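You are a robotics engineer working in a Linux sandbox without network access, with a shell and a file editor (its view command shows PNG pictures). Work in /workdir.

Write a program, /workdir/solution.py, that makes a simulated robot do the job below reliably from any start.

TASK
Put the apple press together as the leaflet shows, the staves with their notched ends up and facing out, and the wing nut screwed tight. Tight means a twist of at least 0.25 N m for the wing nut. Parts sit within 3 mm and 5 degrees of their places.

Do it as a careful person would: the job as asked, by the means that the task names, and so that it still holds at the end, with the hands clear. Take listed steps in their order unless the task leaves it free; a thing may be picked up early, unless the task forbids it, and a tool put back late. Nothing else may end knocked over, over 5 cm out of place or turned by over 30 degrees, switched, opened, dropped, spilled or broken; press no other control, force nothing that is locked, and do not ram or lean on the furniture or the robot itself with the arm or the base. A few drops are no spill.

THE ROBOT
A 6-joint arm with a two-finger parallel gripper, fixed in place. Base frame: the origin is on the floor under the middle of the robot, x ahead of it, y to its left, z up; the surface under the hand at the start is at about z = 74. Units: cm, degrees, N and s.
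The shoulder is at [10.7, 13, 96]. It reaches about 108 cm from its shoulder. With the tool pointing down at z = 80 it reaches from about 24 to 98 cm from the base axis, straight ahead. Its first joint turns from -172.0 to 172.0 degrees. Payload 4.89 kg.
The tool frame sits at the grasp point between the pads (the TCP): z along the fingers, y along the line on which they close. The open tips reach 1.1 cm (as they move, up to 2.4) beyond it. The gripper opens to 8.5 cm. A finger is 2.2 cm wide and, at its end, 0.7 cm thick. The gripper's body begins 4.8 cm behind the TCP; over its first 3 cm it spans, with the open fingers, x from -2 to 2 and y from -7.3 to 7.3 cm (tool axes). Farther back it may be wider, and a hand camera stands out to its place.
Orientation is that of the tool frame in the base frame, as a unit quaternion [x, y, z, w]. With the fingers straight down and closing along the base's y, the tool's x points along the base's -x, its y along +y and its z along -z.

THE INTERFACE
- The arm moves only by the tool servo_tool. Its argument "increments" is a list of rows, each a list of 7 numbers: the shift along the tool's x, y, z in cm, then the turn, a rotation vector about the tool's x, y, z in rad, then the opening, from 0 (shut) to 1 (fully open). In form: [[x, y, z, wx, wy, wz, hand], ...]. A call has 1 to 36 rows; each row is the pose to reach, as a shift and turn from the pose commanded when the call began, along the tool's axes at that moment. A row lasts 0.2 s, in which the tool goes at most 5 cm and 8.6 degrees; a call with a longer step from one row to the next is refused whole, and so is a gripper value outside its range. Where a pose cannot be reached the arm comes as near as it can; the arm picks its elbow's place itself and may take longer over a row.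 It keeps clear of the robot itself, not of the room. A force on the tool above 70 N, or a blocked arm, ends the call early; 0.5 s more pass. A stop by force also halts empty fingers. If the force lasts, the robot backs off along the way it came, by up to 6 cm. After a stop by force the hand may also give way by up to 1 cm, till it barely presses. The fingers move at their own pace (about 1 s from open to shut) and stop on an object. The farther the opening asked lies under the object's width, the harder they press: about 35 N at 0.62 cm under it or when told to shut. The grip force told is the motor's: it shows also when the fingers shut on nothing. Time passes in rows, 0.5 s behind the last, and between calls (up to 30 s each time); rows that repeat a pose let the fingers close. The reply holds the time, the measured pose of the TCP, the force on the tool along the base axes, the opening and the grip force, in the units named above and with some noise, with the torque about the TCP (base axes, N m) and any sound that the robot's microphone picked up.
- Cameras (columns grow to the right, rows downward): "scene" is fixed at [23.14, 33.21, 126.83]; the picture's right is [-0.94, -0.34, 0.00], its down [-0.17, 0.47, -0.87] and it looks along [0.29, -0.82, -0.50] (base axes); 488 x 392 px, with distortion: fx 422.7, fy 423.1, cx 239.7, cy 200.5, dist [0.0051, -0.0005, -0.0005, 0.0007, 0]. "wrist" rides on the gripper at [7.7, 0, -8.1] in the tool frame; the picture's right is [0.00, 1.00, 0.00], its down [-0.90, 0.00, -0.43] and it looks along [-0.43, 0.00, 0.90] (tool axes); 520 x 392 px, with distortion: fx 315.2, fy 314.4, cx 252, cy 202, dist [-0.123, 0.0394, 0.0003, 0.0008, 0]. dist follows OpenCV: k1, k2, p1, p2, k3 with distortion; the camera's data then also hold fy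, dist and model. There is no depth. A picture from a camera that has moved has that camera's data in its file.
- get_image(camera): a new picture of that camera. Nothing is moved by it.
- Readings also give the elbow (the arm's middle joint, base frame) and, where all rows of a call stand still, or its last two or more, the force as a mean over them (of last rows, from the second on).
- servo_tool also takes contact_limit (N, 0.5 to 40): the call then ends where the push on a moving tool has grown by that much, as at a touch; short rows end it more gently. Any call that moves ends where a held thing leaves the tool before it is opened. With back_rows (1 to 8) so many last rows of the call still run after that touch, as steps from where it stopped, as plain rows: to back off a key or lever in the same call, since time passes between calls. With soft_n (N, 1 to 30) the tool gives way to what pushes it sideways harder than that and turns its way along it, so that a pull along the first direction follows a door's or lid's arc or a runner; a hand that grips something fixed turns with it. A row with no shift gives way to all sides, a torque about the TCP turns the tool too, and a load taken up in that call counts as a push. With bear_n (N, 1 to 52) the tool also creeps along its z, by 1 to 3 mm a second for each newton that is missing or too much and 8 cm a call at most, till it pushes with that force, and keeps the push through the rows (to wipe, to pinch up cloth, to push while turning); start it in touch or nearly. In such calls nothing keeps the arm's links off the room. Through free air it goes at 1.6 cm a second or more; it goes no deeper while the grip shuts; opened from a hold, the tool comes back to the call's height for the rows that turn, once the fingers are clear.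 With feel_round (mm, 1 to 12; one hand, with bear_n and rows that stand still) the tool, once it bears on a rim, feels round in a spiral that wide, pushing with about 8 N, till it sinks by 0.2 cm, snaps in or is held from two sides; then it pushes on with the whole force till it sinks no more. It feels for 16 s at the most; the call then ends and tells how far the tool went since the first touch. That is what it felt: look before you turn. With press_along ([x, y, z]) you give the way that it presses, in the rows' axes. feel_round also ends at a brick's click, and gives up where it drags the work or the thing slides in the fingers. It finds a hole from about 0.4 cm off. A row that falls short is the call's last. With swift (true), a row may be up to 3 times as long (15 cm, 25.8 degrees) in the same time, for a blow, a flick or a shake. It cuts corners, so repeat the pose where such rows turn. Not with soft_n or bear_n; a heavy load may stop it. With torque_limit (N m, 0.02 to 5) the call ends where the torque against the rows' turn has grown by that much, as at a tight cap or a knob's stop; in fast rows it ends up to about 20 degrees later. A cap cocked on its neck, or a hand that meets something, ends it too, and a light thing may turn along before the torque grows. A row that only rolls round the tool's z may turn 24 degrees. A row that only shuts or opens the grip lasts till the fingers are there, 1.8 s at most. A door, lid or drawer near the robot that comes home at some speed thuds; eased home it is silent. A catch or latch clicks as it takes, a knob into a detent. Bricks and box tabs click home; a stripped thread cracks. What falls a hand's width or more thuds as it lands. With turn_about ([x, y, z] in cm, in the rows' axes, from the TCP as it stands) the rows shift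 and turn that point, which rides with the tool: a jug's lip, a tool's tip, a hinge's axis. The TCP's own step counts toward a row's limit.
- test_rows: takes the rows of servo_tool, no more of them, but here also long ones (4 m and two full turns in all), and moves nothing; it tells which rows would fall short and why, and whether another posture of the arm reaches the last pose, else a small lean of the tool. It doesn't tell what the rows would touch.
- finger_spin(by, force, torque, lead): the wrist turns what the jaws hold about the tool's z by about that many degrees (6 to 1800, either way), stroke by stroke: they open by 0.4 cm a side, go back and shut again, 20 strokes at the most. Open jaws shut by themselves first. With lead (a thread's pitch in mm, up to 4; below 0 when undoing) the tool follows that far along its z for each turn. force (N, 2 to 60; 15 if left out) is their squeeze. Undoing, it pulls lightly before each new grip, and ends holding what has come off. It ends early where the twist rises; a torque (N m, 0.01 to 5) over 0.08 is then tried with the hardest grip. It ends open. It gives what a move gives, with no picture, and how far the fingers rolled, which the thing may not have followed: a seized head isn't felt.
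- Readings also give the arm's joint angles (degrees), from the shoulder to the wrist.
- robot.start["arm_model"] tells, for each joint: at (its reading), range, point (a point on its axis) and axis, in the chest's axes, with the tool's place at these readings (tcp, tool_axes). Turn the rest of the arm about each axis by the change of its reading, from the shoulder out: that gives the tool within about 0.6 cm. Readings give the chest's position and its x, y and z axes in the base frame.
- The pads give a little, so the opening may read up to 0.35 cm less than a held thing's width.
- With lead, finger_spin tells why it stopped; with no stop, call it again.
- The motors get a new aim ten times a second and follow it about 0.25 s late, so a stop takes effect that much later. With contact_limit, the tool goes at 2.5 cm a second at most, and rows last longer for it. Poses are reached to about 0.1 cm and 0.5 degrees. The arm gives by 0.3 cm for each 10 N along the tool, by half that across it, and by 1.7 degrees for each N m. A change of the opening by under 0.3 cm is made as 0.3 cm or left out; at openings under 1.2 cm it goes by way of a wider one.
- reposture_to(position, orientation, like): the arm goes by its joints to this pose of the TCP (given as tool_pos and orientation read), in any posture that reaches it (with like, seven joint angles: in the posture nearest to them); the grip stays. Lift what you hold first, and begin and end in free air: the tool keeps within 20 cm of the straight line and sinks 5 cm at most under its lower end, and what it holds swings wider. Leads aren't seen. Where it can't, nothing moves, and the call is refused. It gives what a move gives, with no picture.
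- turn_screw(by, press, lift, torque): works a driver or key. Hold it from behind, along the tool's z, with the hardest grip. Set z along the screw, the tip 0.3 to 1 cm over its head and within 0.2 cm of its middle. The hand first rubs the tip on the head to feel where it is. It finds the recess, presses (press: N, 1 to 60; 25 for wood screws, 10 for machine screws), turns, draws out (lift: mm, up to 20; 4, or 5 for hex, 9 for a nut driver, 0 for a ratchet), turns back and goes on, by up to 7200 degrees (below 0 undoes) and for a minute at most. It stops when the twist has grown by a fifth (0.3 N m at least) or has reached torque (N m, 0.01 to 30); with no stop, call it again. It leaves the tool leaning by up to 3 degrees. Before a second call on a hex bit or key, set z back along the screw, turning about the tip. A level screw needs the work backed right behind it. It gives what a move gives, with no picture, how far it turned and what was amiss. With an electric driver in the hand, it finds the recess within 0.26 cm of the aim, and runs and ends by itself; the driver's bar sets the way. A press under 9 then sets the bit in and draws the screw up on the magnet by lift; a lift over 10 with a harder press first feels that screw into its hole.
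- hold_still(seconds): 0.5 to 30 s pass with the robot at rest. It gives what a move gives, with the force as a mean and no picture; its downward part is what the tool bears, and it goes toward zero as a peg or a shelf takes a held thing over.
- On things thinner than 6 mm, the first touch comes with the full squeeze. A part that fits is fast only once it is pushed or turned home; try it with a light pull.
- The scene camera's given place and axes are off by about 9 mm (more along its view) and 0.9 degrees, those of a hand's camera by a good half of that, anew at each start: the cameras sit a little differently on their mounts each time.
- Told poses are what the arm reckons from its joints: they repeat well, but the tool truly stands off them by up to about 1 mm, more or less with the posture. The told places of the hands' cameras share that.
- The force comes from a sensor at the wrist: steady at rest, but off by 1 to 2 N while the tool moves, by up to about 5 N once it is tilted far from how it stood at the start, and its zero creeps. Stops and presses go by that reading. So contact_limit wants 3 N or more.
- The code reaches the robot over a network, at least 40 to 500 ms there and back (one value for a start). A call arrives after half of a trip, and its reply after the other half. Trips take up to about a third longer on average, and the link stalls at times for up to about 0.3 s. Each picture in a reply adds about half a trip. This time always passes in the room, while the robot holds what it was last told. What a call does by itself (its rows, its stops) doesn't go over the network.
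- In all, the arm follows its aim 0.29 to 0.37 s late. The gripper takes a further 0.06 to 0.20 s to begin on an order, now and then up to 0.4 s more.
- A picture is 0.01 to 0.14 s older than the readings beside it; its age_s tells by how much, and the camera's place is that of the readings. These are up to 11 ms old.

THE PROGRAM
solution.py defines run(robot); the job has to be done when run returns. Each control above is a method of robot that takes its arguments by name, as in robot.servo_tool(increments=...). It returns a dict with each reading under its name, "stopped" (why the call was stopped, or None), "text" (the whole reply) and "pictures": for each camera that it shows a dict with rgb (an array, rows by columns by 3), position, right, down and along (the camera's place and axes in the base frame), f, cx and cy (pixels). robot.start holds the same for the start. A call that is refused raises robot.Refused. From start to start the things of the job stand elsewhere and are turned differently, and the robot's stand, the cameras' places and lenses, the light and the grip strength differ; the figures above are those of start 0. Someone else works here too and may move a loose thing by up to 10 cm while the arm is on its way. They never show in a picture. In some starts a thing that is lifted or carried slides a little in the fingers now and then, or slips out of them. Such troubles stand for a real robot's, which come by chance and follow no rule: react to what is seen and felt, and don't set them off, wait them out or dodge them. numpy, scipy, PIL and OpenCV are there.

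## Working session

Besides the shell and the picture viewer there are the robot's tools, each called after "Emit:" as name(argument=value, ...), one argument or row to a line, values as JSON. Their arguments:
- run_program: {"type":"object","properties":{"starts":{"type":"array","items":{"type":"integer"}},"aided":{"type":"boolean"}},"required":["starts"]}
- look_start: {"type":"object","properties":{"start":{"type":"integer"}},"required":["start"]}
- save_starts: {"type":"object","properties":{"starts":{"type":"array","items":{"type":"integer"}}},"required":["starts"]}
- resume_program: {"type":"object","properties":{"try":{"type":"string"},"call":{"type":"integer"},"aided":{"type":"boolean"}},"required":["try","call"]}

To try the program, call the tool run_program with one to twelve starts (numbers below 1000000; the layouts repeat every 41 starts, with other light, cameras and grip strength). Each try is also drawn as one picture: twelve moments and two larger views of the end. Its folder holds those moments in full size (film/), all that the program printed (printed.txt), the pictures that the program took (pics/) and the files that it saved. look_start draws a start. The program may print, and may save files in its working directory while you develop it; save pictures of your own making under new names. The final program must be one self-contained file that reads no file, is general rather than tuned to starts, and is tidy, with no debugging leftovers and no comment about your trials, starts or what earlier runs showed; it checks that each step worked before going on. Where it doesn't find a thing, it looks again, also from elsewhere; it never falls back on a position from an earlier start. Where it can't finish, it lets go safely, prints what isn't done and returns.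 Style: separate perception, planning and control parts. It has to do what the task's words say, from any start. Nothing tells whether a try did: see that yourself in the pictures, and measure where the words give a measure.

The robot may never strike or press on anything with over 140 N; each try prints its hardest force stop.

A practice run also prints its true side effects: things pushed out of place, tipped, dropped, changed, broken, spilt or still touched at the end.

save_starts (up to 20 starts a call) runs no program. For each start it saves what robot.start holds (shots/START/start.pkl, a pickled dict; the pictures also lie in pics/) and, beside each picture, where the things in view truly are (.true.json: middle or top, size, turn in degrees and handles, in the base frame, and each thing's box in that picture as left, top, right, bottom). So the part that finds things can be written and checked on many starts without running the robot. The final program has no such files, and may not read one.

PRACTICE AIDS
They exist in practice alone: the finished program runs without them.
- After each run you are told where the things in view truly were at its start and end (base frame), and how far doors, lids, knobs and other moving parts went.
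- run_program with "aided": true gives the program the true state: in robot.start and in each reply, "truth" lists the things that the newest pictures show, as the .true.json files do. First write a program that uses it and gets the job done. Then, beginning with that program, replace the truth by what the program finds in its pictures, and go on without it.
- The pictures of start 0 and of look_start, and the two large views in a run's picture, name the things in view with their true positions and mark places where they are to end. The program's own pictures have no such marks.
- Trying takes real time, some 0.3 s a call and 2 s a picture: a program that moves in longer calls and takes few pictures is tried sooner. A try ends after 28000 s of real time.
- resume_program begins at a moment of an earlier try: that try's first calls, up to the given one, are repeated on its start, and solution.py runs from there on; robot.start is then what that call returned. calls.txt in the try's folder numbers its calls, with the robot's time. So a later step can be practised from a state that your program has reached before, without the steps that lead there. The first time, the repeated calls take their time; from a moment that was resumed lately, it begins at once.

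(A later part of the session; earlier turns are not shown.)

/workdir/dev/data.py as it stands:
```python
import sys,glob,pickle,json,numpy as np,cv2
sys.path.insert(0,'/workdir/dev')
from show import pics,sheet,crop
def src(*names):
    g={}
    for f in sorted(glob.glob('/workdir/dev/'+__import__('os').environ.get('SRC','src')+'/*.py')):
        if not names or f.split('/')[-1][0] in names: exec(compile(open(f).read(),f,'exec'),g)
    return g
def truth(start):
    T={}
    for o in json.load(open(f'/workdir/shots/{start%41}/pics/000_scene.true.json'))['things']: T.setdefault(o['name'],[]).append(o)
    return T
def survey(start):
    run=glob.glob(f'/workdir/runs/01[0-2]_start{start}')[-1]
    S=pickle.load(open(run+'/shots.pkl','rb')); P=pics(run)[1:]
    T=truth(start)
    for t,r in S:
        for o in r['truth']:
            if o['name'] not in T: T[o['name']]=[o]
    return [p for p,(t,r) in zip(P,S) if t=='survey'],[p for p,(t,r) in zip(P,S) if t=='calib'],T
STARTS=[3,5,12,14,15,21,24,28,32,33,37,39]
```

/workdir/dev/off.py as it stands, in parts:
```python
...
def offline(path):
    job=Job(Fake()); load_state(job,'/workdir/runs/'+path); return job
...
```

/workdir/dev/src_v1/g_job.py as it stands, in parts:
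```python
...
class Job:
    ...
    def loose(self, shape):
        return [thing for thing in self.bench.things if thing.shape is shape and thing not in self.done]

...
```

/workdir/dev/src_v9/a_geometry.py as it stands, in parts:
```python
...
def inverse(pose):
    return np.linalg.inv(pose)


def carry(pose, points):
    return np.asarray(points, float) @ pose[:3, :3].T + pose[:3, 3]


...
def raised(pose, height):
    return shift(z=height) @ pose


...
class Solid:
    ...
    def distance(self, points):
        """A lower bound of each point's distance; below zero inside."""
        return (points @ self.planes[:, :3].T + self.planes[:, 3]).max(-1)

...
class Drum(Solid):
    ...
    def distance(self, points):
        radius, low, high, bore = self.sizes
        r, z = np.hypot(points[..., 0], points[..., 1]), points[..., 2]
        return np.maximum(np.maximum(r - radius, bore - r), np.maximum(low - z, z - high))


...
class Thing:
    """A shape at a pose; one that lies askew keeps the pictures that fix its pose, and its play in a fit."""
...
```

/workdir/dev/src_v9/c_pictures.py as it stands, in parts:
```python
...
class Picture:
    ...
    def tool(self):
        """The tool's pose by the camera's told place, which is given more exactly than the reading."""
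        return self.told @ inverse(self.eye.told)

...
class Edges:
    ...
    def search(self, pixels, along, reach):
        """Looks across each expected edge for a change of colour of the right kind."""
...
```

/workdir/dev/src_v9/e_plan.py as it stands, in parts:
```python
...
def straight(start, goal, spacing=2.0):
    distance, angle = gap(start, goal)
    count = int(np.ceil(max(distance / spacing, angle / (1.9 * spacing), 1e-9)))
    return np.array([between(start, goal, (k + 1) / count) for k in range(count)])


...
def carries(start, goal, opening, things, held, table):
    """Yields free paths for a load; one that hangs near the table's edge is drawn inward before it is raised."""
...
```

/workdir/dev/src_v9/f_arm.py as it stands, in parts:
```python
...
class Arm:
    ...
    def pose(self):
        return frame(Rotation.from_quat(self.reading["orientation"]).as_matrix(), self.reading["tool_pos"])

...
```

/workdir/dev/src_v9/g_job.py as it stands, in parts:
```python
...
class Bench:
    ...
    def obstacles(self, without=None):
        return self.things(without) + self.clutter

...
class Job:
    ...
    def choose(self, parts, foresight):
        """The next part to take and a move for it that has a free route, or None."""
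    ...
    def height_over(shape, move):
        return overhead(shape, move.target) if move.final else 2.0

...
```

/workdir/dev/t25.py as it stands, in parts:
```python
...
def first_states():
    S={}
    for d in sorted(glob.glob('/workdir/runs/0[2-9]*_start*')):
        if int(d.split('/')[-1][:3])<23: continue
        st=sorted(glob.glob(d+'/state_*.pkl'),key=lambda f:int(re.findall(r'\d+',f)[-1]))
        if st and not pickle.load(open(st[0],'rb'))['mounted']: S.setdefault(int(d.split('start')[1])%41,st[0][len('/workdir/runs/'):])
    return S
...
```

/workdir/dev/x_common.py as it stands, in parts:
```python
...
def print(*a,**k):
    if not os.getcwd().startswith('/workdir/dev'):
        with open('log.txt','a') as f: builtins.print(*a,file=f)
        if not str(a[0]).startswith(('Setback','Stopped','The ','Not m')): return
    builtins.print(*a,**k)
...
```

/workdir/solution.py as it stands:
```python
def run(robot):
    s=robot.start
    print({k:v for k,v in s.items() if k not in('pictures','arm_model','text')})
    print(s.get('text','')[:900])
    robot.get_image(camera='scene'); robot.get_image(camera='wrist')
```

View /workdir/v/a.png

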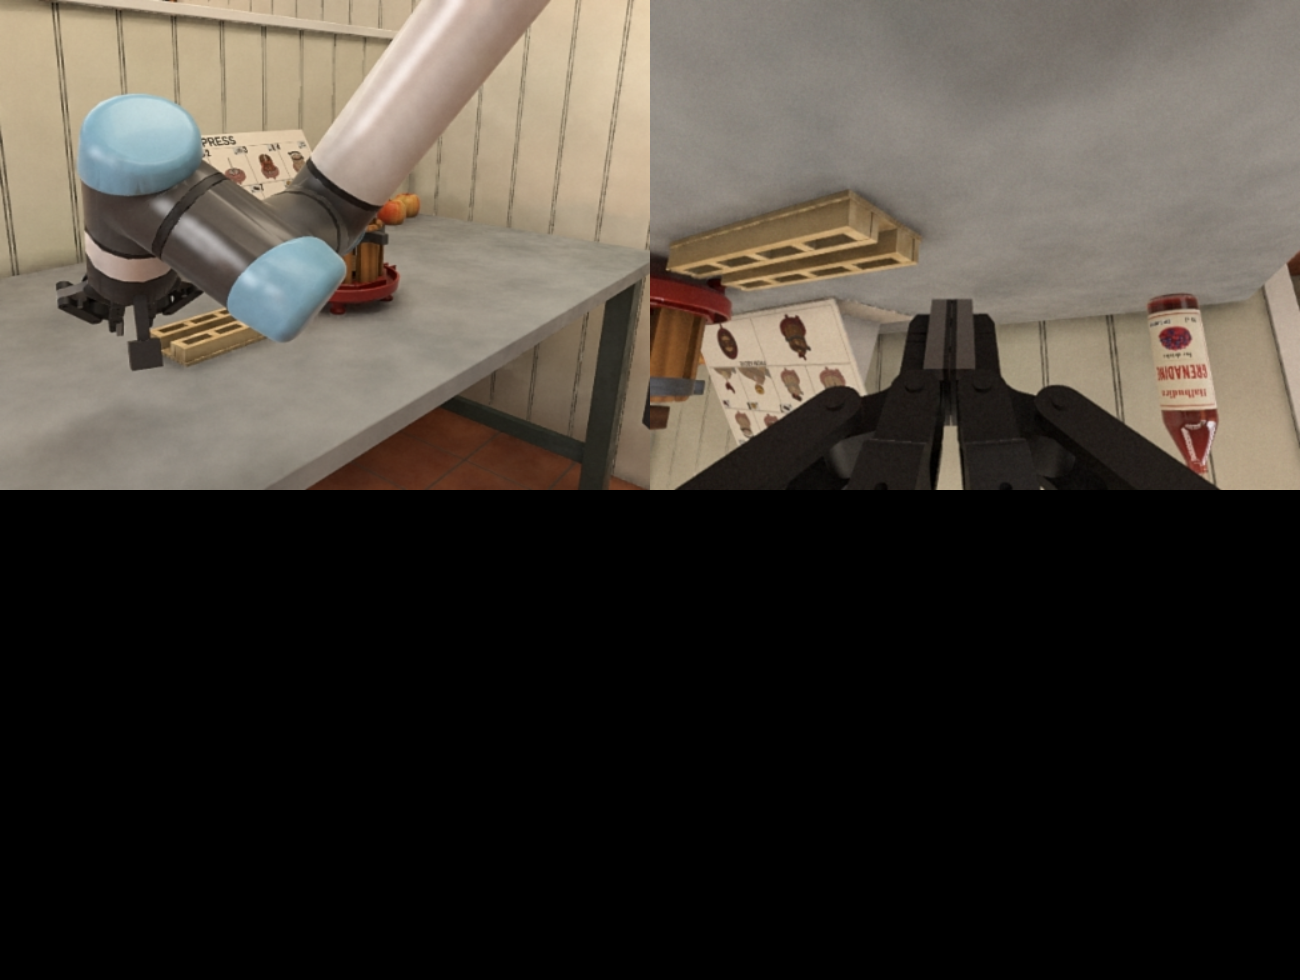

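Emit:
resume_program(
  try="071_start8008",
  call=328,
)

```text
start 8008: the program ran to its end; ended at 580 s after 2 calls; force stops 0; side effects: gk press nut is still touched; picture: runs/073_start8008/film.png
truly, at the start (base frame, cm): press base middle [44.7, -62.6, 84.0], turned -53.0 degrees; oak stave middle [74.0, -26.0, 79.5], turned -108.0 degrees; oak stave middle [50.7, -36.7, 79.5], turned -162.0 degrees; oak stave middle [82.0, -44.0, 79.5], turned -110.0 degrees; oak stave middle [26.4, -58.0, 79.5], turned 20.0 degrees; oak stave middle [61.6, -30.4, 79.5], turned 163.0 degrees; oak stave middle [48.8, -44.3, 79.5], turned -145.0 degrees; oak stave middle [78.1, -52.9, 79.5], turned 50.0 degrees; oak stave middle [53.2, -27.1, 79.5], turned 130.0 degrees; steel strainer middle [36.8, -83.6, 75.2], turned 8.0 degrees; iron hoop middle [14.6, -70.7, 74.9], turned 125.0 degrees; beech follower middle [23.1, -90.9, 78.6], turned 67.0 degrees; pressing block middle [39.3, -44.6, 75.2], turned -138.0 degrees; brass collar middle [38.6, -35.3, 74.6], turned 108.0 degrees; wing nut middle [62.7, -20.7, 75.2], turned 28.0 degrees; stave holder middle [62.2, -45.2, 75.3], turned -135.0 degrees
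truly, at the end (base frame, cm): press base middle [44.7, -62.6, 84.0], turned -53.0 degrees; oak stave middle [39.6, -61.1, 82.5], turned -98.0 degrees; oak stave middle [40.8, -65.6, 82.5], turned -53.0 degrees; oak stave middle [44.8, -67.9, 82.5], turned -8.0 degrees; oak stave middle [46.4, -55.8, 82.5], turned 173.0 degrees; oak stave middle [50.4, -58.2, 82.5], turned 128.0 degrees; oak stave middle [51.7, -62.7, 82.5], turned 83.0 degrees; oak stave middle [49.3, -66.7, 82.5], turned 37.0 degrees; oak stave middle [41.9, -57.0, 82.5], turned -143.0 degrees; steel strainer middle [45.6, -61.8, 78.2], turned 67.0 degrees; iron hoop middle [45.6, -61.8, 86.5], turned -52.0 degrees; beech follower middle [45.6, -61.8, 84.0], turned 6.0 degrees; pressing block middle [45.6, -61.8, 89.8], turned 127.0 degrees; brass collar middle [45.6, -61.8, 91.6], turned 60.0 degrees; wing nut middle [71.7, -25.4, 87.8], turned 23.0 degrees; stave holder middle [62.2, -45.2, 75.3], turned -135.0 degrees
{'stopped': None, 't': 579.2, 'tool_pos': [71.42, -24.54, 88.98], 'orientation': [0.515, 0.805, -0.198, 0.218], 'contact_force': [0.8, 0.3, 0.5], 'wrist_torque': [0.11, 0.1, -0.08], 'opening': 5.56, 'grip_force': 29.8, 'joint angles': [-22.7, 33.2, 0.0, 99.2, 155.1, 116.4, 37.1], 'elbow': [27.8, -8.28, 131.61], "joints allow a turn about the tool's z of": [130.0, -210.0], 'chest position': [-0.0, 0.01, 96.02], 'chest axes': [[1.0, 0.0, -0.0001], [0.0, 1.0, 0.0], [0.0001, 0.0, 1.0]]}
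t: 579.2
tool_pos: [71.42, -24.54, 88.98]
orientation: [0.515, 0.805, -0.198, 0.218]
contact_force: [0.8, 0.3, 0.5]
wrist_torque: [0.11, 0.1, -0.08]
opening: 5.56
grip_force: 29.8
joint angles: [-22.7, 33.2, 0.0, 99.2, 155.1, 116.4, 37.1]
elbow: [27.8, -8.28, 131.61]
joints allow a turn about the tool's z of: [130.0, -210.0]
chest position: [-0.0, 0.01, 96.02]
chest axes: [[1.0, 0.0, -0.0001], [0.0, 1.0, 0.0], [0.0001, 0.0, 1.0]]
```

```bash
cd /workdir; python3 - <<'E'
import cv2,glob,numpy as np
f=sorted(glob.glob('runs/073_start8008/pics/*.png'))[-2:]+['runs/071_start8008/pics/362_wrist.png','runs/071_start8008/pics/364_wrist.png']
print(f)
ims=[cv2.resize(cv2.imread(x),(650,490)) for x in f]
cv2.imwrite('v/a.png',np.vstack([np.hstack(ims[:2]),np.hstack(ims[2:])]))
E
```

```text
['runs/073_start8008/pics/372_scene.png', 'runs/073_start8008/pics/373_wrist.png', 'runs/071_start8008/pics/362_wrist.png', 'runs/071_start8008/pics/364_wrist.png']
```

View /workdir/v/a.png

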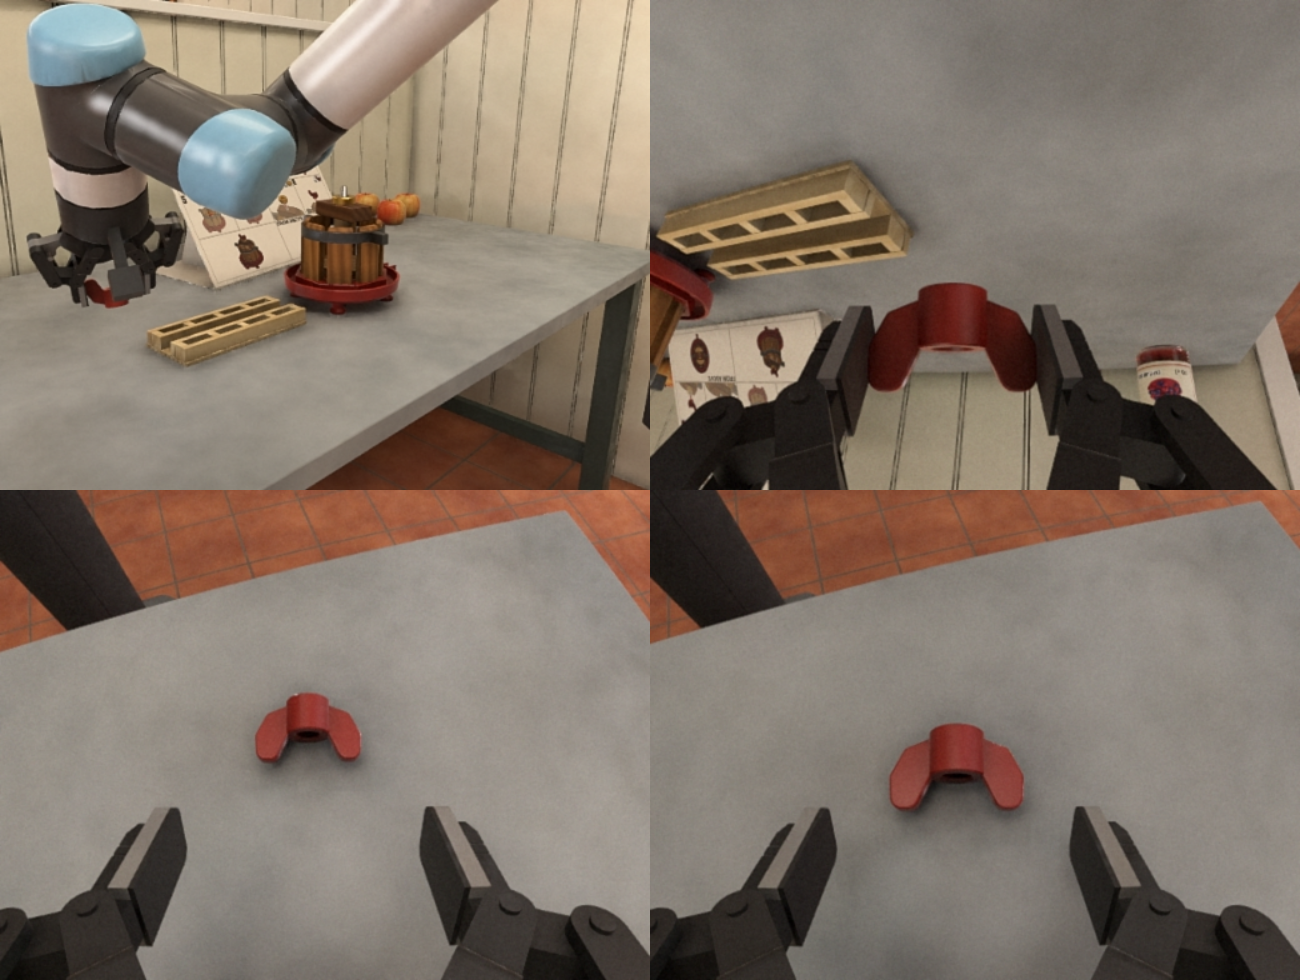

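```bash
cd /workdir; python3 - <<'E'
import glob,re,os,numpy as np
for d in sorted(glob.glob('runs/0[2-7]*')):
    f=d+'/log.txt' if os.path.exists(d+'/log.txt') else d+'/printed.txt'
    if not os.path.exists(f): continue
    L=open(f).read().splitlines()
    for i,l in enumerate(L):
        m=re.search(r'Setback: the (.*) slipped out',l)
        if m and not any('SABOT' in x for x in L[max(0,i-2):i]):
            name=m.group(1)
            at=re.search(r'at \[(.*?)\]',L[i+1]) if i+1<len(L) else None
            if not at: continue
            p=np.array(at.group(1).split(),float)
            nxt=[x for x in L[i+1:] if x.startswith(name+' [')]
            fnd=[x for x in L[i+1:i+30] if 'found '+name in x]
            q=np.array(re.search(r'\[(.*?)\]',nxt[0]).group(1).split(),float) if nxt and name!='stave' else None
            print(d[5:],name,p,None if q is None else (q,round(float(np.hypot(*(q-p)[:2])),1)),fnd[:1])
E
```

```text
023_start3 stave [30.63 -4.63 88.18] None []
023_start3 stave [30.2  -4.42 88.04] None []
024_start5 strainer [ 38.04 -79.85  94.98] (array([ 38.4 , -80.66,  75.15]), 0.9) []
024_start5 hoop [ 29.81 -62.    79.27] (array([ 24.36, -68.73,  74.86]), 8.7) []
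024_start8 stave [ 64.43  -0.97 110.57] None []
024_start8 follower [ 53.29 -76.01 103.72] (array([ 53.24, -76.56,  78.55]), 0.6) []
025_start16 strainer [ 61.45  43.7  102.15] (array([66.65, 42.24, 75.15]), 5.4) []
025_start16 stave [ 41.79  66.46 106.16] None []
025_start16 stave [16.02 57.45 88.07] None []
025_start19 stave [ 52.59 -23.21  96.9 ] None []
029_start26 stave [ 50.27 -42.48  88.05] None ['  found stave off 0.11']
030_start26 stave [77.75  3.32 88.08] None ['  found stave off 0.06']
030_start26 hoop [ 46.52 -62.28  92.12] (array([ 51.99, -68.29,  74.86]), 8.1) ['  found hoop off 0.10']
030_start26 collar [ 47.42 -28.5   97.06] (array([ 48.47, -29.29,  74.59]), 1.3) ['  found collar off 0.10']
030_start27 strainer [ 83.3  -28.86 106.61] (array([ 84.69, -29.88,  75.15]), 1.7) ['  found strainer off 0.13']
030_start27 stave [87.11  6.01 87.93] None ['  found stave off 0.12']
030_start27 wing nut [ 55.72 -38.06 102.01] None ['  found wing nut off 0.05']
030_start29 strainer [ 44.97 -64.33 104.16] (array([ 46.59, -64.12,  75.15]), 1.6) ['  found strainer off 0.09']
030_start29 stave [ 65.84 -15.17  87.99] None ['  found stave off 0.08']
031_start27 wing nut [ 55.3  -36.21 102.06] None ['  found wing nut off 0.12']
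032_start38 stave [66.69 57.25 91.81] None ['  found stave off 0.07']
032_start38 stave [65.   17.45 88.  ] None ['  found stave off 0.02']
032_start38 stave [ 37.64  58.5  111.66] None ['  found stave off 0.03']
032_start38 collar [50.23 23.14 96.63] (array([51.89, 23.01, 74.59]), 1.7) ['  found collar off 0.02']
032_start39 block [  3.82 -54.39  79.35] (array([  3.73, -54.53,  75.17]), 0.2) ['  found block off 0.05']
033_start27 stave [87.06  6.03 88.02] None ['  found stave off 0.13']
033_start27 wing nut [ 55.03 -39.02  96.82] (array([ 59.71, -28.88,  75.17]), 11.2) ['  found wing nut off 0.12']
034_start44 stave [ 33.43 -31.36  88.81] None ['  found stave off 0.08']
034_start46 wing nut [ 53.15 -32.86  87.6 ] None []
034_start47 stave [58.25  1.8  87.99] None ['  found stave off 0.12']
034_start47 collar [ 65.35 -39.69  99.62] (array([ 65.34, -40.9 ,  74.59]), 1.2) ['  found collar off 0.14']
034_start49 block [ 35.04 -40.19 102.15] (array([ 33.42, -39.08,  75.17]), 2.0) ['  found block off 0.04']
034_start50 wing nut [70.01 -2.89 97.81] None []
040_start50 wing nut [41.74 65.17 91.61] (array([36.26, 67.09, 75.16]), 5.8) ['  found wing nut off 0.12']
044_start52 stave [48.03  2.22 87.95] None ['  found stave off 0.15']
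044_start52 stave [ 60.46 -12.68  88.2 ] None ['  found stave off 0.07']
044_start52 collar [60.83  2.88 78.83] (array([60.94,  3.08, 74.59]), 0.2) ['  found collar off 0.16']
044_start57 hoop [55.79 21.45 79.28] (array([63.68, 18.27, 74.86]), 8.5) ['  found hoop off 0.05']
044_start57 wing nut [ 6.26 59.58 91.58] (array([ 8.01, 59.21, 75.69]), 1.8) ['  found wing nut off 0.14']
044_start57 wing nut [ 8.   59.2  94.14] None []
047_start57 hoop [52.51 30.1  90.66] (array([60.69, 30.01, 74.86]), 8.2) ['  found hoop off 0.04']
047_start57 collar [67.06 30.09 78.44] (array([67.  , 30.06, 74.59]), 0.1) ['  found collar off 0.04']
047_start67 stave [ 49.59 -43.73  87.94] None ['  found stave off 0.17']
047_start67 stave [ 82.46  -7.12 102.37] None ['  found stave off 0.16']
047_start76 stave [47.1  13.19 88.1 ] None ['  found stave off 0.08']
047_start80 stave [ 51.11 -56.37  92.61] None ['  found stave off 0.22']
047_start80 stave [ 31.5  -36.29  88.  ] None ['  found stave off 0.17']
047_start80 stave [ 59.15 -54.02  83.75] None ['  found stave off 0.20']
047_start80 hoop [ 18.13 -68.21  98.26] (array([  3.05, -77.67,  74.86]), 17.8) ['  found hoop off 0.16']
047_start84 strainer [58.34 36.93 91.86] (array([58.04, 36.31, 75.15]), 0.7) ['  found strainer off 0.08']
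047_start84 stave [ 86.19  11.57 106.68] None ['  found stave off 0.08']
047_start84 stave [73.94 33.64 83.05] None ['  found stave off 0.04']
047_start84 collar [79.63 14.25 97.49] (array([77.75, 20.02, 74.59]), 6.1) ['  found collar off 0.10']
052_start67 wing nut [ 71.01 -18.41 102.33] (array([ 57.15, -11.55,  75.18]), 15.5) ['  found wing nut off 0.07']
052_start80 stave [ 27.71 -55.83  99.9 ] None ['  found stave off 0.10']
052_start80 block [ 12.28 -52.18  79.27] (array([ 12.88, -52.76,  75.17]), 0.8) ['  found block off 0.13']
052_start80 wing nut [ 39.99 -59.96  92.38] (array([ 40.35, -61.8 ,  75.15]), 1.9) ['  found wing nut off 0.18']
052_start84 stave [73.14 11.36 97.17] None ['  found stave off 0.07']
052_start84 wing nut [66.7   8.91 83.88] (array([65.07,  0.41, 75.2 ]), 8.7) ['  found wing nut off 0.03']
062_start3 stave [ 66.73 -20.32  87.99] None ['  found stave off 99.00']
062_start30 stave [65.39  4.35 97.7 ] None ['  found stave off 99.00']
062_start30 block [51.62 19.13 84.21] (array([43.46, 18.16, 75.17]), 8.2) ['  found block off 99.00']
062_start492027 stave [ 73.47 -21.69 107.19] None ['  found stave off 99.00']
062_start492027 stave [ 73.08 -33.45 102.72] None ['  found stave off 99.00']
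062_start492027 stave [ 79.95 -26.82  90.22] None ['  found stave off 99.00']
066_start26 stave [ 46.69 -19.65  88.06] None ['  found stave off 99.00']
066_start26 stave [ 84.81 -16.77  79.07] None ['  found stave off 99.00']
066_start26 stave [ 85.09 -17.66  89.03] None ['  found stave off 99.00']
066_start26 wing nut [61.49  1.55 83.95] (array([61.5 ,  1.86, 75.16]), 0.3) ['  found wing nut off 99.00']
066_start8 stave [39.98 -3.94 88.07] None ['  found stave off 99.00']
066_start8 wing nut [ 44.62 -27.19  83.89] (array([ 39.24, -31.27,  75.2 ]), 6.8) ['  found wing nut off 99.00']
066_start8 wing nut [ 72.74 -15.86  97.83] (array([ 68.33, -21.6 ,  75.65]), 7.2) ['  found wing nut off 99.00']
066_start8 wing nut [ 72.55 -16.88  78.58] (array([ 65.55, -23.6 ,  75.2 ]), 9.7) ['  found wing nut off 99.00']
066_start8 wing nut [ 69.34 -25.09  97.37] (array([ 64.48, -17.26,  75.18]), 9.2) ['  found wing nut off 99.00']
069_start86 stave [19.09 65.41 96.46] None ['  found stave off 99.00']
```

Emit:
resume_program(
  try="071_start3003",
  call=134,
)

```text
start 3003: the program ran to its end; ended at 245 s after 2 calls; force stops 0; side effects: gk press stave0 on the floor; picture: runs/074_start3003/film.png
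truly, at the start (base frame, cm): press base middle [22.6, -79.9, 84.0], turned -89.0 degrees; oak stave middle [55.6, -55.1, 79.5], turned 87.0 degrees; oak stave middle [64.1, -79.8, 79.5], turned -80.0 degrees; oak stave middle [43.9, -53.7, 79.5], turned -40.0 degrees; oak stave middle [56.3, -68.1, 79.5], turned -23.0 degrees; oak stave middle [35.6, -74.1, 79.5], turned -88.0 degrees; oak stave middle [49.9, -53.9, 79.5], turned 83.0 degrees; oak stave middle [57.2, -86.7, 79.5], turned -65.0 degrees; oak stave middle [44.6, -84.6, 79.5], turned 101.0 degrees; steel strainer middle [3.7, -81.1, 75.2], turned -83.0 degrees; iron hoop middle [-4.6, -58.0, 74.9], turned -93.0 degrees; beech follower middle [-12.1, -90.5, 78.6], turned 51.0 degrees; pressing block middle [33.4, -56.5, 75.2], turned -20.0 degrees; brass collar middle [45.4, -60.8, 74.6], turned -20.0 degrees; wing nut middle [63.0, -61.2, 75.2], turned -58.0 degrees
truly, at the end (base frame, cm): press base middle [22.6, -79.9, 84.0], turned -89.0 degrees; oak stave middle [64.1, -79.8, 79.5], turned -80.0 degrees; oak stave middle [43.9, -53.7, 79.5], turned -40.0 degrees; oak stave middle [19.5, -84.2, 82.5], turned -44.0 degrees; oak stave middle [35.6, -74.1, 79.5], turned -88.0 degrees; oak stave middle [49.9, -53.9, 79.5], turned 83.0 degrees; oak stave middle [19.4, -75.6, 82.5], turned -135.0 degrees; oak stave middle [28.0, -75.5, 82.5], turned 136.0 degrees; steel strainer middle [23.7, -79.8, 78.2], turned 30.0 degrees; iron hoop middle [-4.6, -58.0, 74.9], turned -93.0 degrees; beech follower middle [-12.1, -90.5, 78.6], turned 51.0 degrees; pressing block middle [33.4, -56.5, 75.2], turned -20.0 degrees; brass collar middle [45.4, -60.8, 74.6], turned -20.0 degrees; wing nut middle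 [63.0, -61.2, 75.2], turned -58.0 degrees; stave holder middle [52.0, -76.0, 75.3], turned -180.0 degrees
{'stopped': 'stopped in row 4: the held thing left the tool; the commanded pose is now the measured one', 't': 244.8, 'tool_pos': [53.51, -58.76, 92.94], 'orientation': [0.685, 0.645, -0.248, 0.232], 'contact_force': [0.4, -0.8, 0.0], 'wrist_torque': [0.1, 0.06, -0.04], 'opening': 0.0, 'grip_force': 19.5, 'joint angles': [-53.7, 35.3, 0.0, 93.3, 161.2, 114.3, 32.6], 'elbow': [21.1, -19.39, 130.71], "joints allow a turn about the tool's z of": [140.0, -200.0], 'chest position': [-0.02, 0.0, 96.0], 'chest axes': [[1.0, 0.0, 0.0], [0.0, 1.0, 0.0], [0.0, 0.0, 1.0]], 'heard': 'thud', 'stopped in row 4': 'the held thing left the tool; the commanded pose is now the measured one'}
t: 244.8
tool_pos: [53.51, -58.76, 92.94]
orientation: [0.685, 0.645, -0.248, 0.232]
contact_force: [0.4, -0.8, 0.0]
wrist_torque: [0.1, 0.06, -0.04]
opening: 0.0
grip_force: 19.5
joint angles: [-53.7, 35.3, 0.0, 93.3, 161.2, 114.3, 32.6]
elbow: [21.1, -19.39, 130.71]
joints allow a turn about the tool's z of: [140.0, -200.0]
chest position: [-0.02, 0.0, 96.0]
chest axes: [[1.0, 0.0, 0.0], [0.0, 1.0, 0.0], [0.0, 0.0, 1.0]]
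heard: thud
stopped in row 4: the held thing left the tool; the commanded pose is now the measured one
```

```bash
cd /workdir; python3 - <<'E'
import cv2,glob,numpy as np
P=sorted(glob.glob('runs/071_start3003/pics/*wrist.png'))
f=sorted(glob.glob('runs/074_start3003/pics/*.png'))[-2:]
n=int(f[0].split('/')[-1][:3])
f+=[x for x in P if int(x.split('/')[-1][:3])<n][-2:]
print(f)
ims=[cv2.resize(cv2.imread(x),(650,490)) for x in f]
cv2.imwrite('v/a.png',np.vstack([np.hstack(ims[:2]),np.hstack(ims[2:])]))
E
```

```text
['runs/074_start3003/pics/162_scene.png', 'runs/074_start3003/pics/163_wrist.png', 'runs/071_start3003/pics/152_wrist.png', 'runs/071_start3003/pics/154_wrist.png']
```

View /workdir/v/a.png

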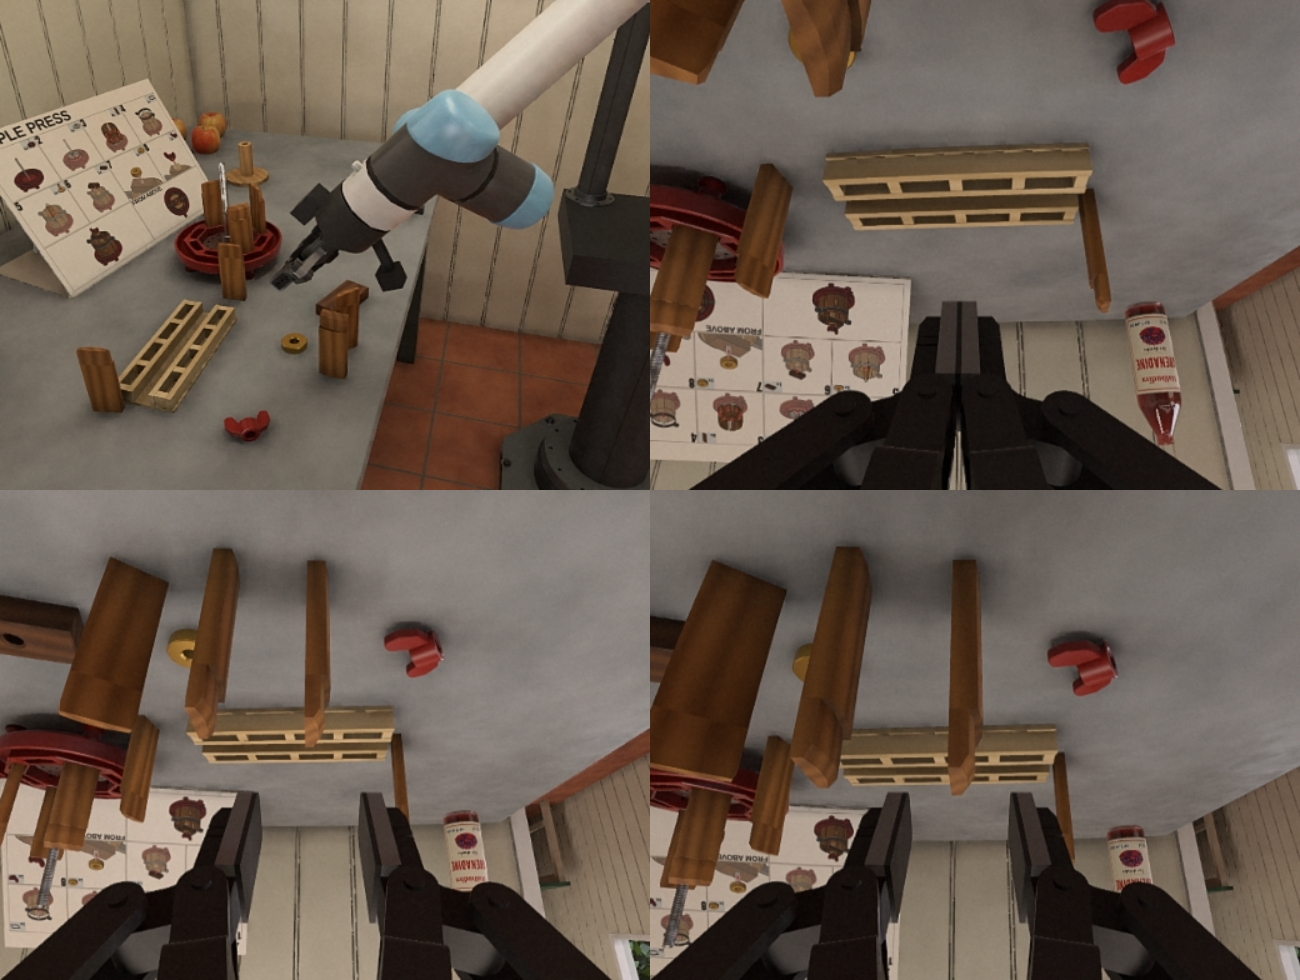

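```bash
cd /workdir; cat > /tmp/probe.py <<'E'
import numpy as np
from scipy.spatial.transform import Rotation as R
UNDER=UNDERVAL
def run(robot):
    s=robot.start
    R0=R.from_quat(s['orientation']); p0=np.array(s['tool_pos'])
    R1=R.from_quat([0.531, 0.757, -0.218, 0.311]); p1=np.array([69.52, -22.92, 85.63])
    d=R0.inv().apply(p1-p0); w=(R0.inv()*R1).as_rotvec()
    hand=0 if UNDER is None else (s['opening']-UNDER)/8.5
    if UNDER is not None:
        r=robot.servo_tool(increments=[[0]*6+[hand]]*2); print(r['t'],r['opening'],r['grip_force'],r['stopped'])
    rows=[[*map(float,d*k/3),*map(float,w*k/3),hand] for k in range(1,7)]
    r=robot.servo_tool(increments=rows); print(r['t'],r['tool_pos'],r['opening'],r['grip_force'],r['stopped'],r.get('heard'))
    r=robot.hold_still(seconds=1.5); print(r['t'],r['tool_pos'],r['opening'],r['grip_force'],r['stopped'],r.get('heard'))
    robot.get_image(camera='scene'); robot.get_image(camera='wrist')
E
sed 's/UNDERVAL/None/' /tmp/probe.py > solution.py
```

```text
(no output)
```

Emit:
resume_program(
  try="071_start8008",
  call=328,
)

```text
start 8008: the program ran to its end; ended at 584 s after 4 calls; force stops 0; side effects: gk press nut is still touched; picture: runs/075_start8008/film.png
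truly, at the start (base frame, cm): press base middle [44.7, -62.6, 84.0], turned -53.0 degrees; oak stave middle [74.0, -26.0, 79.5], turned -108.0 degrees; oak stave middle [50.7, -36.7, 79.5], turned -162.0 degrees; oak stave middle [82.0, -44.0, 79.5], turned -110.0 degrees; oak stave middle [26.4, -58.0, 79.5], turned 20.0 degrees; oak stave middle [61.6, -30.4, 79.5], turned 163.0 degrees; oak stave middle [48.8, -44.3, 79.5], turned -145.0 degrees; oak stave middle [78.1, -52.9, 79.5], turned 50.0 degrees; oak stave middle [53.2, -27.1, 79.5], turned 130.0 degrees; steel strainer middle [36.8, -83.6, 75.2], turned 8.0 degrees; iron hoop middle [14.6, -70.7, 74.9], turned 125.0 degrees; beech follower middle [23.1, -90.9, 78.6], turned 67.0 degrees; pressing block middle [39.3, -44.6, 75.2], turned -138.0 degrees; brass collar middle [38.6, -35.3, 74.6], turned 108.0 degrees; wing nut middle [62.7, -20.7, 75.2], turned 28.0 degrees; stave holder middle [62.2, -45.2, 75.3], turned -135.0 degrees
truly, at the end (base frame, cm): press base middle [44.7, -62.6, 84.0], turned -53.0 degrees; oak stave middle [40.8, -65.6, 82.5], turned -53.0 degrees; oak stave middle [46.4, -55.8, 82.5], turned 173.0 degrees; oak stave middle [50.4, -58.2, 82.5], turned 128.0 degrees; oak stave middle [51.7, -62.7, 82.5], turned 83.0 degrees; oak stave middle [49.3, -66.7, 82.5], turned 37.0 degrees; oak stave middle [41.9, -57.0, 82.5], turned -143.0 degrees; iron hoop middle [45.6, -61.8, 86.5], turned -52.0 degrees; beech follower middle [45.6, -61.8, 84.0], turned 6.0 degrees; pressing block middle [45.6, -61.8, 89.8], turned 127.0 degrees; brass collar middle [45.6, -61.8, 91.6], turned 60.0 degrees; wing nut middle [68.1, -22.5, 81.5], turned 18.0 degrees; stave holder middle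 [62.2, -45.2, 75.3], turned -135.0 degrees
581.2 [67.62, -21.33, 82.27] 5.56 30.0 None None
583.3 [67.62, -21.33, 82.25] 5.56 30.1 None None
```

```bash
cd /workdir; python3 - <<'E'
import glob,re,os,numpy as np
np.set_printoptions(precision=1,suppress=True)
for d in sorted(glob.glob('runs/0[2-7]*')):
    f=d+'/log.txt' if os.path.exists(d+'/log.txt') else d+'/printed.txt'
    if not os.path.exists(f): continue
    L=open(f).read().splitlines()
    vec=lambda s:np.array(re.search(r'\[(.*?)\]',s).group(1).split(),float)
    for i,l in enumerate(L):
        if 'Setback: the stave slipped out' in l and not any('SABOT' in x for x in L[max(0,i-2):i]) and 'at [' in L[i+1]:
            p=vec(L[i+1]); prev=[x for x in L[:i] if x.startswith('stave [')][-1]; s=vec(prev)
            nxt=[vec(x) for x in L[i+1:] if x.startswith('stave [')]
            c=[q for q in nxt if np.hypot(*(q-p)[:2])<30 and (q[2]<78.5 or np.hypot(*(q-p)[:2])<3)]
            if not c: print(d[5:],p,'?'); continue
            q=c[0]; u=p[:2]-[6,0]; u/=np.linalg.norm(u)
            print(d[5:],'h %.1f'%(p[2]-85.5),'from start %.1f'%np.hypot(*(p-s)[:2]),prev.split('cost')[1][-8:],'landed z %.1f'%q[2],'out %.1f side %.1f'%((q-p)[:2]@u,np.cross(u,(q-p)[:2])))
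E
cat > solution.py <<'E'
def run(robot):
    w=robot.start['opening']
    for under in (0.6,0.3,None,0.2,None,0.15,None,0.1,None,0.05,None,0.0):
        hand=0 if under is None else (w-under)/8.5
        r=robot.servo_tool(increments=[[0]*6+[hand]]*2); print(under,r['t'],r['opening'],r['grip_force'],r['stopped'])
    robot.get_image(camera='wrist')
E
```

```text
023_start3 h 2.7 from start 0.5  lean 24 landed z 79.5 out -0.4 side 0.6
023_start3 h 2.5 from start 0.5  lean 24 landed z 79.5 out -0.1 side 0.5
024_start8 h 25.1 from start 0.6  lean 32 landed z 75.1 out -1.2 side 7.8
025_start16 h 20.7 from start 7.6  lean 24 landed z 75.2 out 4.2 side -6.1
025_start16 h 2.6 from start 0.5  lean 24 landed z 74.7 out 3.1 side 4.8
025_start19 h 11.4 from start 7.4  lean 40 landed z 75.3 out -9.0 side -4.3
029_start26 h 2.5 from start 0.7  lean 40 landed z 74.7 out 7.2 side -4.0
030_start26 h 2.6 from start 0.5  lean 24 landed z 79.5 out 0.6 side -0.1
030_start27 h 2.4 from start 0.6  lean 40 landed z 74.7 out -1.5 side 2.7
030_start29 h 2.5 from start 0.8  lean 40 landed z 79.5 out -0.5 side -0.6
032_start38 h 6.3 from start 1.8  lean 40 landed z 74.7 out -3.5 side 9.8
032_start38 h 2.5 from start 0.6  lean 24 landed z 79.5 out 0.4 side 0.9
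032_start38 h 26.2 from start 16.3  lean 24 landed z 74.7 out -8.9 side 2.3
033_start27 h 2.5 from start 0.7  lean 40 landed z 74.6 out -0.5 side -3.9
034_start44 h 3.3 from start 1.5  lean 40 landed z 76.7 out 2.7 side 1.5
034_start47 h 2.5 from start 0.8  lean 40 landed z 79.5 out 0.5 side -0.8
044_start52 h 2.5 from start 0.8  lean 40 landed z 79.5 out 0.1 side -0.8
044_start52 h 2.7 from start 0.7  lean 40 landed z 79.5 out -0.4 side -0.1
047_start67 h 2.4 from start 0.7  lean 40 landed z 79.5 out -0.3 side 1.5
047_start67 h 16.9 from start 0.8  lean 40 landed z 76.3 out -5.0 side 4.0
047_start76 h 2.6 from start 0.6  lean 24 landed z 79.5 out -0.1 side 0.6
047_start80 h 7.1 from start 8.9  lean 32 landed z 74.7 out 7.7 side 1.8
047_start80 h 2.5 from start 0.6  lean 32 landed z 79.5 out -0.4 side -0.6
047_start80 h -1.8 from start 1.8  lean 45 landed z 74.7 out 6.1 side 6.4
047_start84 h 21.2 from start 3.0  lean 24 landed z 74.7 out -6.0 side -0.3
047_start84 h -2.5 from start 2.2  lean 45 landed z 74.7 out -0.8 side -2.9
052_start80 h 14.4 from start 0.4  lean 24 landed z 74.7 out -2.0 side 3.1
052_start84 h 11.7 from start 12.4  lean 40 landed z 74.7 out -0.3 side -5.2
062_start3 h 2.5 from start 0.8  lean 40 landed z 79.5 out 1.1 side 0.2
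062_start30 h 12.2 from start 17.1  lean 40 landed z 75.9 out -11.2 side 19.2
062_start492027 h 21.7 from start 8.7  lean 24 landed z 74.7 out -1.7 side -15.0
062_start492027 h 17.2 from start 0.5  lean 24 landed z 74.7 out 8.0 side 2.4
062_start492027 h 4.7 from start 1.1  lean 45 landed z 74.7 out 6.2 side -0.3
066_start26 h 2.6 from start 0.7  lean 32 landed z 79.5 out -0.5 side -0.8
066_start26 h -6.4 from start 2.3  lean 45 landed z 74.7 out 0.9 side -1.7
066_start26 h 3.5 from start 0.4  lean 24 landed z 79.5 out -0.3 side -0.6
066_start8 h 2.6 from start 0.5  lean 24 landed z 79.5 out -0.4 side 0.5
069_start86 h 11.0 from start 24.4  lean 24 landed z 74.7 out -13.6 side 3.7<stdin>:15: DeprecationWarning: Arrays of 2-dimensional vectors are deprecated. Use arrays of 3-dimensional vectors instead. (deprecated in NumPy 2.0)
```

Emit:
resume_program(
  try="071_start8008",
  call=328,
)

```text
start 8008: the program ran to its end; ended at 597 s after 13 calls; force stops 0; side effects: none; picture: runs/076_start8008/film.png
truly, at the start (base frame, cm): press base middle [44.7, -62.6, 84.0], turned -53.0 degrees; oak stave middle [74.0, -26.0, 79.5], turned -108.0 degrees; oak stave middle [50.7, -36.7, 79.5], turned -162.0 degrees; oak stave middle [82.0, -44.0, 79.5], turned -110.0 degrees; oak stave middle [26.4, -58.0, 79.5], turned 20.0 degrees; oak stave middle [61.6, -30.4, 79.5], turned 163.0 degrees; oak stave middle [48.8, -44.3, 79.5], turned -145.0 degrees; oak stave middle [78.1, -52.9, 79.5], turned 50.0 degrees; oak stave middle [53.2, -27.1, 79.5], turned 130.0 degrees; steel strainer middle [36.8, -83.6, 75.2], turned 8.0 degrees; iron hoop middle [14.6, -70.7, 74.9], turned 125.0 degrees; beech follower middle [23.1, -90.9, 78.6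], turned 67.0 degrees; pressing block middle [39.3, -44.6, 75.2], turned -138.0 degrees; brass collar middle [38.6, -35.3, 74.6], turned 108.0 degrees; wing nut middle [62.7, -20.7, 75.2], turned 28.0 degrees; stave holder middle [62.2, -45.2, 75.3], turned -135.0 degrees
truly, at the end (base frame, cm): press base middle [44.7, -62.6, 84.0], turned -53.0 degrees; oak stave middle [39.6, -61.1, 82.5], turned -98.0 degrees; oak stave middle [40.8, -65.6, 82.5], turned -53.0 degrees; oak stave middle [44.8, -67.9, 82.5], turned -8.0 degrees; oak stave middle [46.4, -55.8, 82.5], turned 173.0 degrees; oak stave middle [50.4, -58.2, 82.5], turned 128.0 degrees; oak stave middle [51.7, -62.7, 82.5], turned 83.0 degrees; oak stave middle [49.3, -66.7, 82.5], turned 37.0 degrees; oak stave middle [41.9, -57.0, 82.5], turned -143.0 degrees; steel strainer middle [45.6, -61.8, 78.2], turned 67.0 degrees; iron hoop middle [45.6, -61.8, 86.5], turned -52.0 degrees; beech follower middle [45.6, -61.8, 84.0], turned 6.0 degrees; pressing block middle [45.6, -61.8, 89.8], turned 127.0 degrees; brass collar middle [45.6, -61.8, 91.6], turned 60.0 degrees; wing nut middle [77.6, -23.3, 75.2], turned 152.0 degrees; stave holder middle [62.2, -45.2, 75.3], turned -135.0 degrees
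0.6 580.2 5.56 19.1 None
0.3 581.3 5.56 19.0 None
None 582.4 5.56 29.7 None
0.2 583.5 5.56 18.5 None
None 584.5 5.56 30.4 None
0.15 586.2 5.56 17.2 None
None 587.2 5.56 29.7 None
0.1 588.9 5.48 0.2 None
None 590.8 0.0 19.7 None
0.05 592.7 5.52 0.0 None
None 594.5 0.0 17.9 None
0.0 596.4 5.56 0.1 None
```

```bash
cd /workdir; cp dev/final_4.py solution.py; cat dev/t25.py; cat dev/off.py; cat /tmp/rep.py
```

```text
"""planner sim from the first state of each run: t25.py [noise] [layouts]"""
import sys,time,glob,re,io,contextlib
exec(open('off.py').read())
def first_states():
    S={}
    for d in sorted(glob.glob('/workdir/runs/0[2-9]*_start*')):
        if int(d.split('/')[-1][:3])<23: continue
        st=sorted(glob.glob(d+'/state_*.pkl'),key=lambda f:int(re.findall(r'\d+',f)[-1]))
        if st and not pickle.load(open(st[0],'rb'))['mounted']: S.setdefault(int(d.split('start')[1])%41,st[0][len('/workdir/runs/'):])
    return S
def sim(arg):
    s,path,noise,seed=arg
    job=offline(path); b=job.bench; out=[]; t0=time.time(); rng=np.random.default_rng([s,seed])
    for shape in STEPS:
        job.shunned=[]; moved=False
        for attempt in range(5):
            try:
                with contextlib.redirect_stdout(io.StringIO()) as f: part,move=choose(job,shape,attempt<3)
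            except Setback: out.append('INF(%s %s)'%(shape.name,[p.middle[:2].round() for p in b.loose if p.shape is shape])); break
            if noise and not moved and rng.random()<0.3:
                moved=True
                for _ in range(30):
                    a=rng.random()*6.28; P=shift(*noise*np.array([np.cos(a),np.sin(a),0]))@spun(part.pose,part.shape,rng.normal()*20)
                    if shape_cloud(part.shape).distance(P[None],b.obstacles(part))[0]>1.5 and b.table.distance(P[:3,3])<-part.shape.radius: part.pose=P; out.append('~'); break
                continue
            out.append('%s%s%.0f'%('CUT' if 'cut off' in f.getvalue() else '','' if move.final else 'H'+part.shape.name[:2],move.cost))
            part.pose=move.target
            if move.final: b.loose.remove(part); b.mounted.append(part); break
        else: out.append('LOOP'); break
        if out[-1].startswith('INF'): break
    print(s,' '.join(out),'%.0fs'%(time.time()-t0),flush=True)
if __name__=='__main__':
    from multiprocessing import Pool
    S=first_states(); L=[int(a) for a in sys.argv[3:]] or sorted(S)
    Pool(2).map(sim,[(s,S[s],float(sys.argv[1]),int(sys.argv[2])) for s in L],1)
from data import *
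g=src(); exec(open("/workdir/dev/x_common.py").read(),g); globals().update(g)
class Fake:
    start={'orientation':[0,1,0,0],'tool_pos':[58,-5,106],'opening':8.5}
def offline(path):
    job=Job(Fake()); load_state(job,'/workdir/runs/'+path); return job
def choose(job,shape,f):
    c=job.choose([p for p in job.bench.loose if p.shape is shape],f)
    if not c: raise Setback('none')
    return c
import glob
F={f:open(f).read() for f in glob.glob('/workdir/dev/src/*.py')}
def rep(a,b,n=1):
    hits=[f for f in F if a in F[f]]
    assert len(hits)==1 and F[hits[0]].count(a)==n,(a,hits)
    F[hits[0]]=F[hits[0]].replace(a,b)
def done():
    for f in F: open(f,'w').write(F[f])
```

```bash
cd /workdir/dev; cat > t70.py <<'E'
"""edge risk of the carries: t70.py [layouts]"""
exec(open('t25.py').read().split('def sim')[0])
def poff(shape,d,h):
    s={STAVE:np.minimum(1.0+0.55*h,3.3+0.04*h),NUT:np.minimum(2+0.3*h,4.5)}.get(shape,1+0.03*h)
    return 1/(1+np.exp(d/s))
def carry_path(job,part,move):
    b=job.bench; held=Thing(part.shape,inverse(move.hold)); tool=part.pose@move.hold; things=b.obstacles(part)
    goal=raised(move.target,job.height_over(part.shape,move))@move.hold
    if 'lift_off' in g:
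        first=lift_off(tool,goal,move.grasp.width,things,held,b.table)
    else: first=straight(tool,raised(tool,2.5),1.0)
    rest=next(carries(first[-1],goal,move.grasp.width,things,held,b.table),None)
    if rest is None: print('NO ROUTE'); rest=goal[None]
    P=np.concatenate([tool[None],first,rest]); P=np.concatenate([straight(a,c,1.0) for a,c in zip(P,P[1:])])
    return P@held.pose
def sim(arg):
    s,path=arg
    job=offline(path); b=job.bench; out=[]; t0=time.time(); R=[]
    for shape in STEPS:
        job.shunned=[]
        for attempt in range(5):
            with contextlib.redirect_stdout(io.StringIO()) as f: part,move=choose(job,shape,attempt<3)
            P=carry_path(job,part,move); m=np.array([carry(p,part.shape.middle) for p in P])
            h=np.array([carry(p,part.shape.corners)[:,2].min() for p in P])-TABLE; d=-b.table.distance(m)
            w=np.r_[1,np.linalg.norm(np.diff(m,axis=0),axis=1)].clip(0.3); way=np.cumsum(w); w=w*np.exp(-way/40)
            r=100*(poff(part.shape,d,h)*w).sum()/w.sum(); R.append((part.shape.name,r,len(P)))
            if r>1.5: out.append('%s%s d%.0f:%.1f'%(part.shape.name[:3],'' if move.final else 'H',d[0],r))
            part.pose=move.target
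            if move.final: b.loose.remove(part); b.mounted.append(part); break
    print(s,'sum %.1f'%sum(r[1] for r in R),' '.join(out),'%.0fs'%(time.time()-t0),flush=True)
    return R
if __name__=='__main__':
    from multiprocessing import Pool
    S=first_states(); L=[int(a) for a in sys.argv[1:]] or sorted(S)
    R=sum(Pool(2).map(sim,[(s,S[s]) for s in L],1),[])
    print({n:(round(sum(r[1] for r in R if r[0]==n)/len(L),2),round(np.mean([r[2] for r in R if r[0]==n]))) for n in {r[0] for r in R}})
E
export OMP_NUM_THREADS=1; time timeout 570 python3 t70.py
```

```text
1 sum 7.9 sta d5:4.9 42s
0 sum 15.2 sta d8:2.3 sta d4:9.6 46s
3 sum 21.9 sta d5:6.4 sta d4:5.6 sta d4:6.7 46s
2 sum 13.2 sta d4:5.5 sta d7:2.9 winH d8:3.0 71s
4 sum 11.5 sta d9:1.7 sta d7:5.9 48s
5 sum 5.3 sta d8:2.3 45s
6 sum 8.1 sta d10:4.8 45s
7 sum 3.5  40s
9 sum 8.6 sta d6:3.7 sta d8:2.2 51s
8 sum 4.8  79s
10 sum 9.3 sta d8:2.2 sta d8:2.3 sta d9:1.9 43s
11 sum 7.3 sta d7:2.9 sta d15:1.7 48s
12 sum 13.7 sta d7:2.7 sta d6:3.8 sta d6:4.1 44s
13 sum 4.1  46s
14 sum 14.1 sta d7:2.8 sta d4:6.4 47s
16 sum 7.6 winH d6:4.4 49s
15 sum 10.5 sta d4:6.8 91s
17 sum 5.9 sta d7:1.8 50s
18 sum 25.3 sta d6:12.0 sta d2:10.8 69s
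19 sum 6.5 sta d7:3.0 66s
20 sum 5.3  42s
real	9m30.011s
user	0m0.287s
sys	0m0.090s
```

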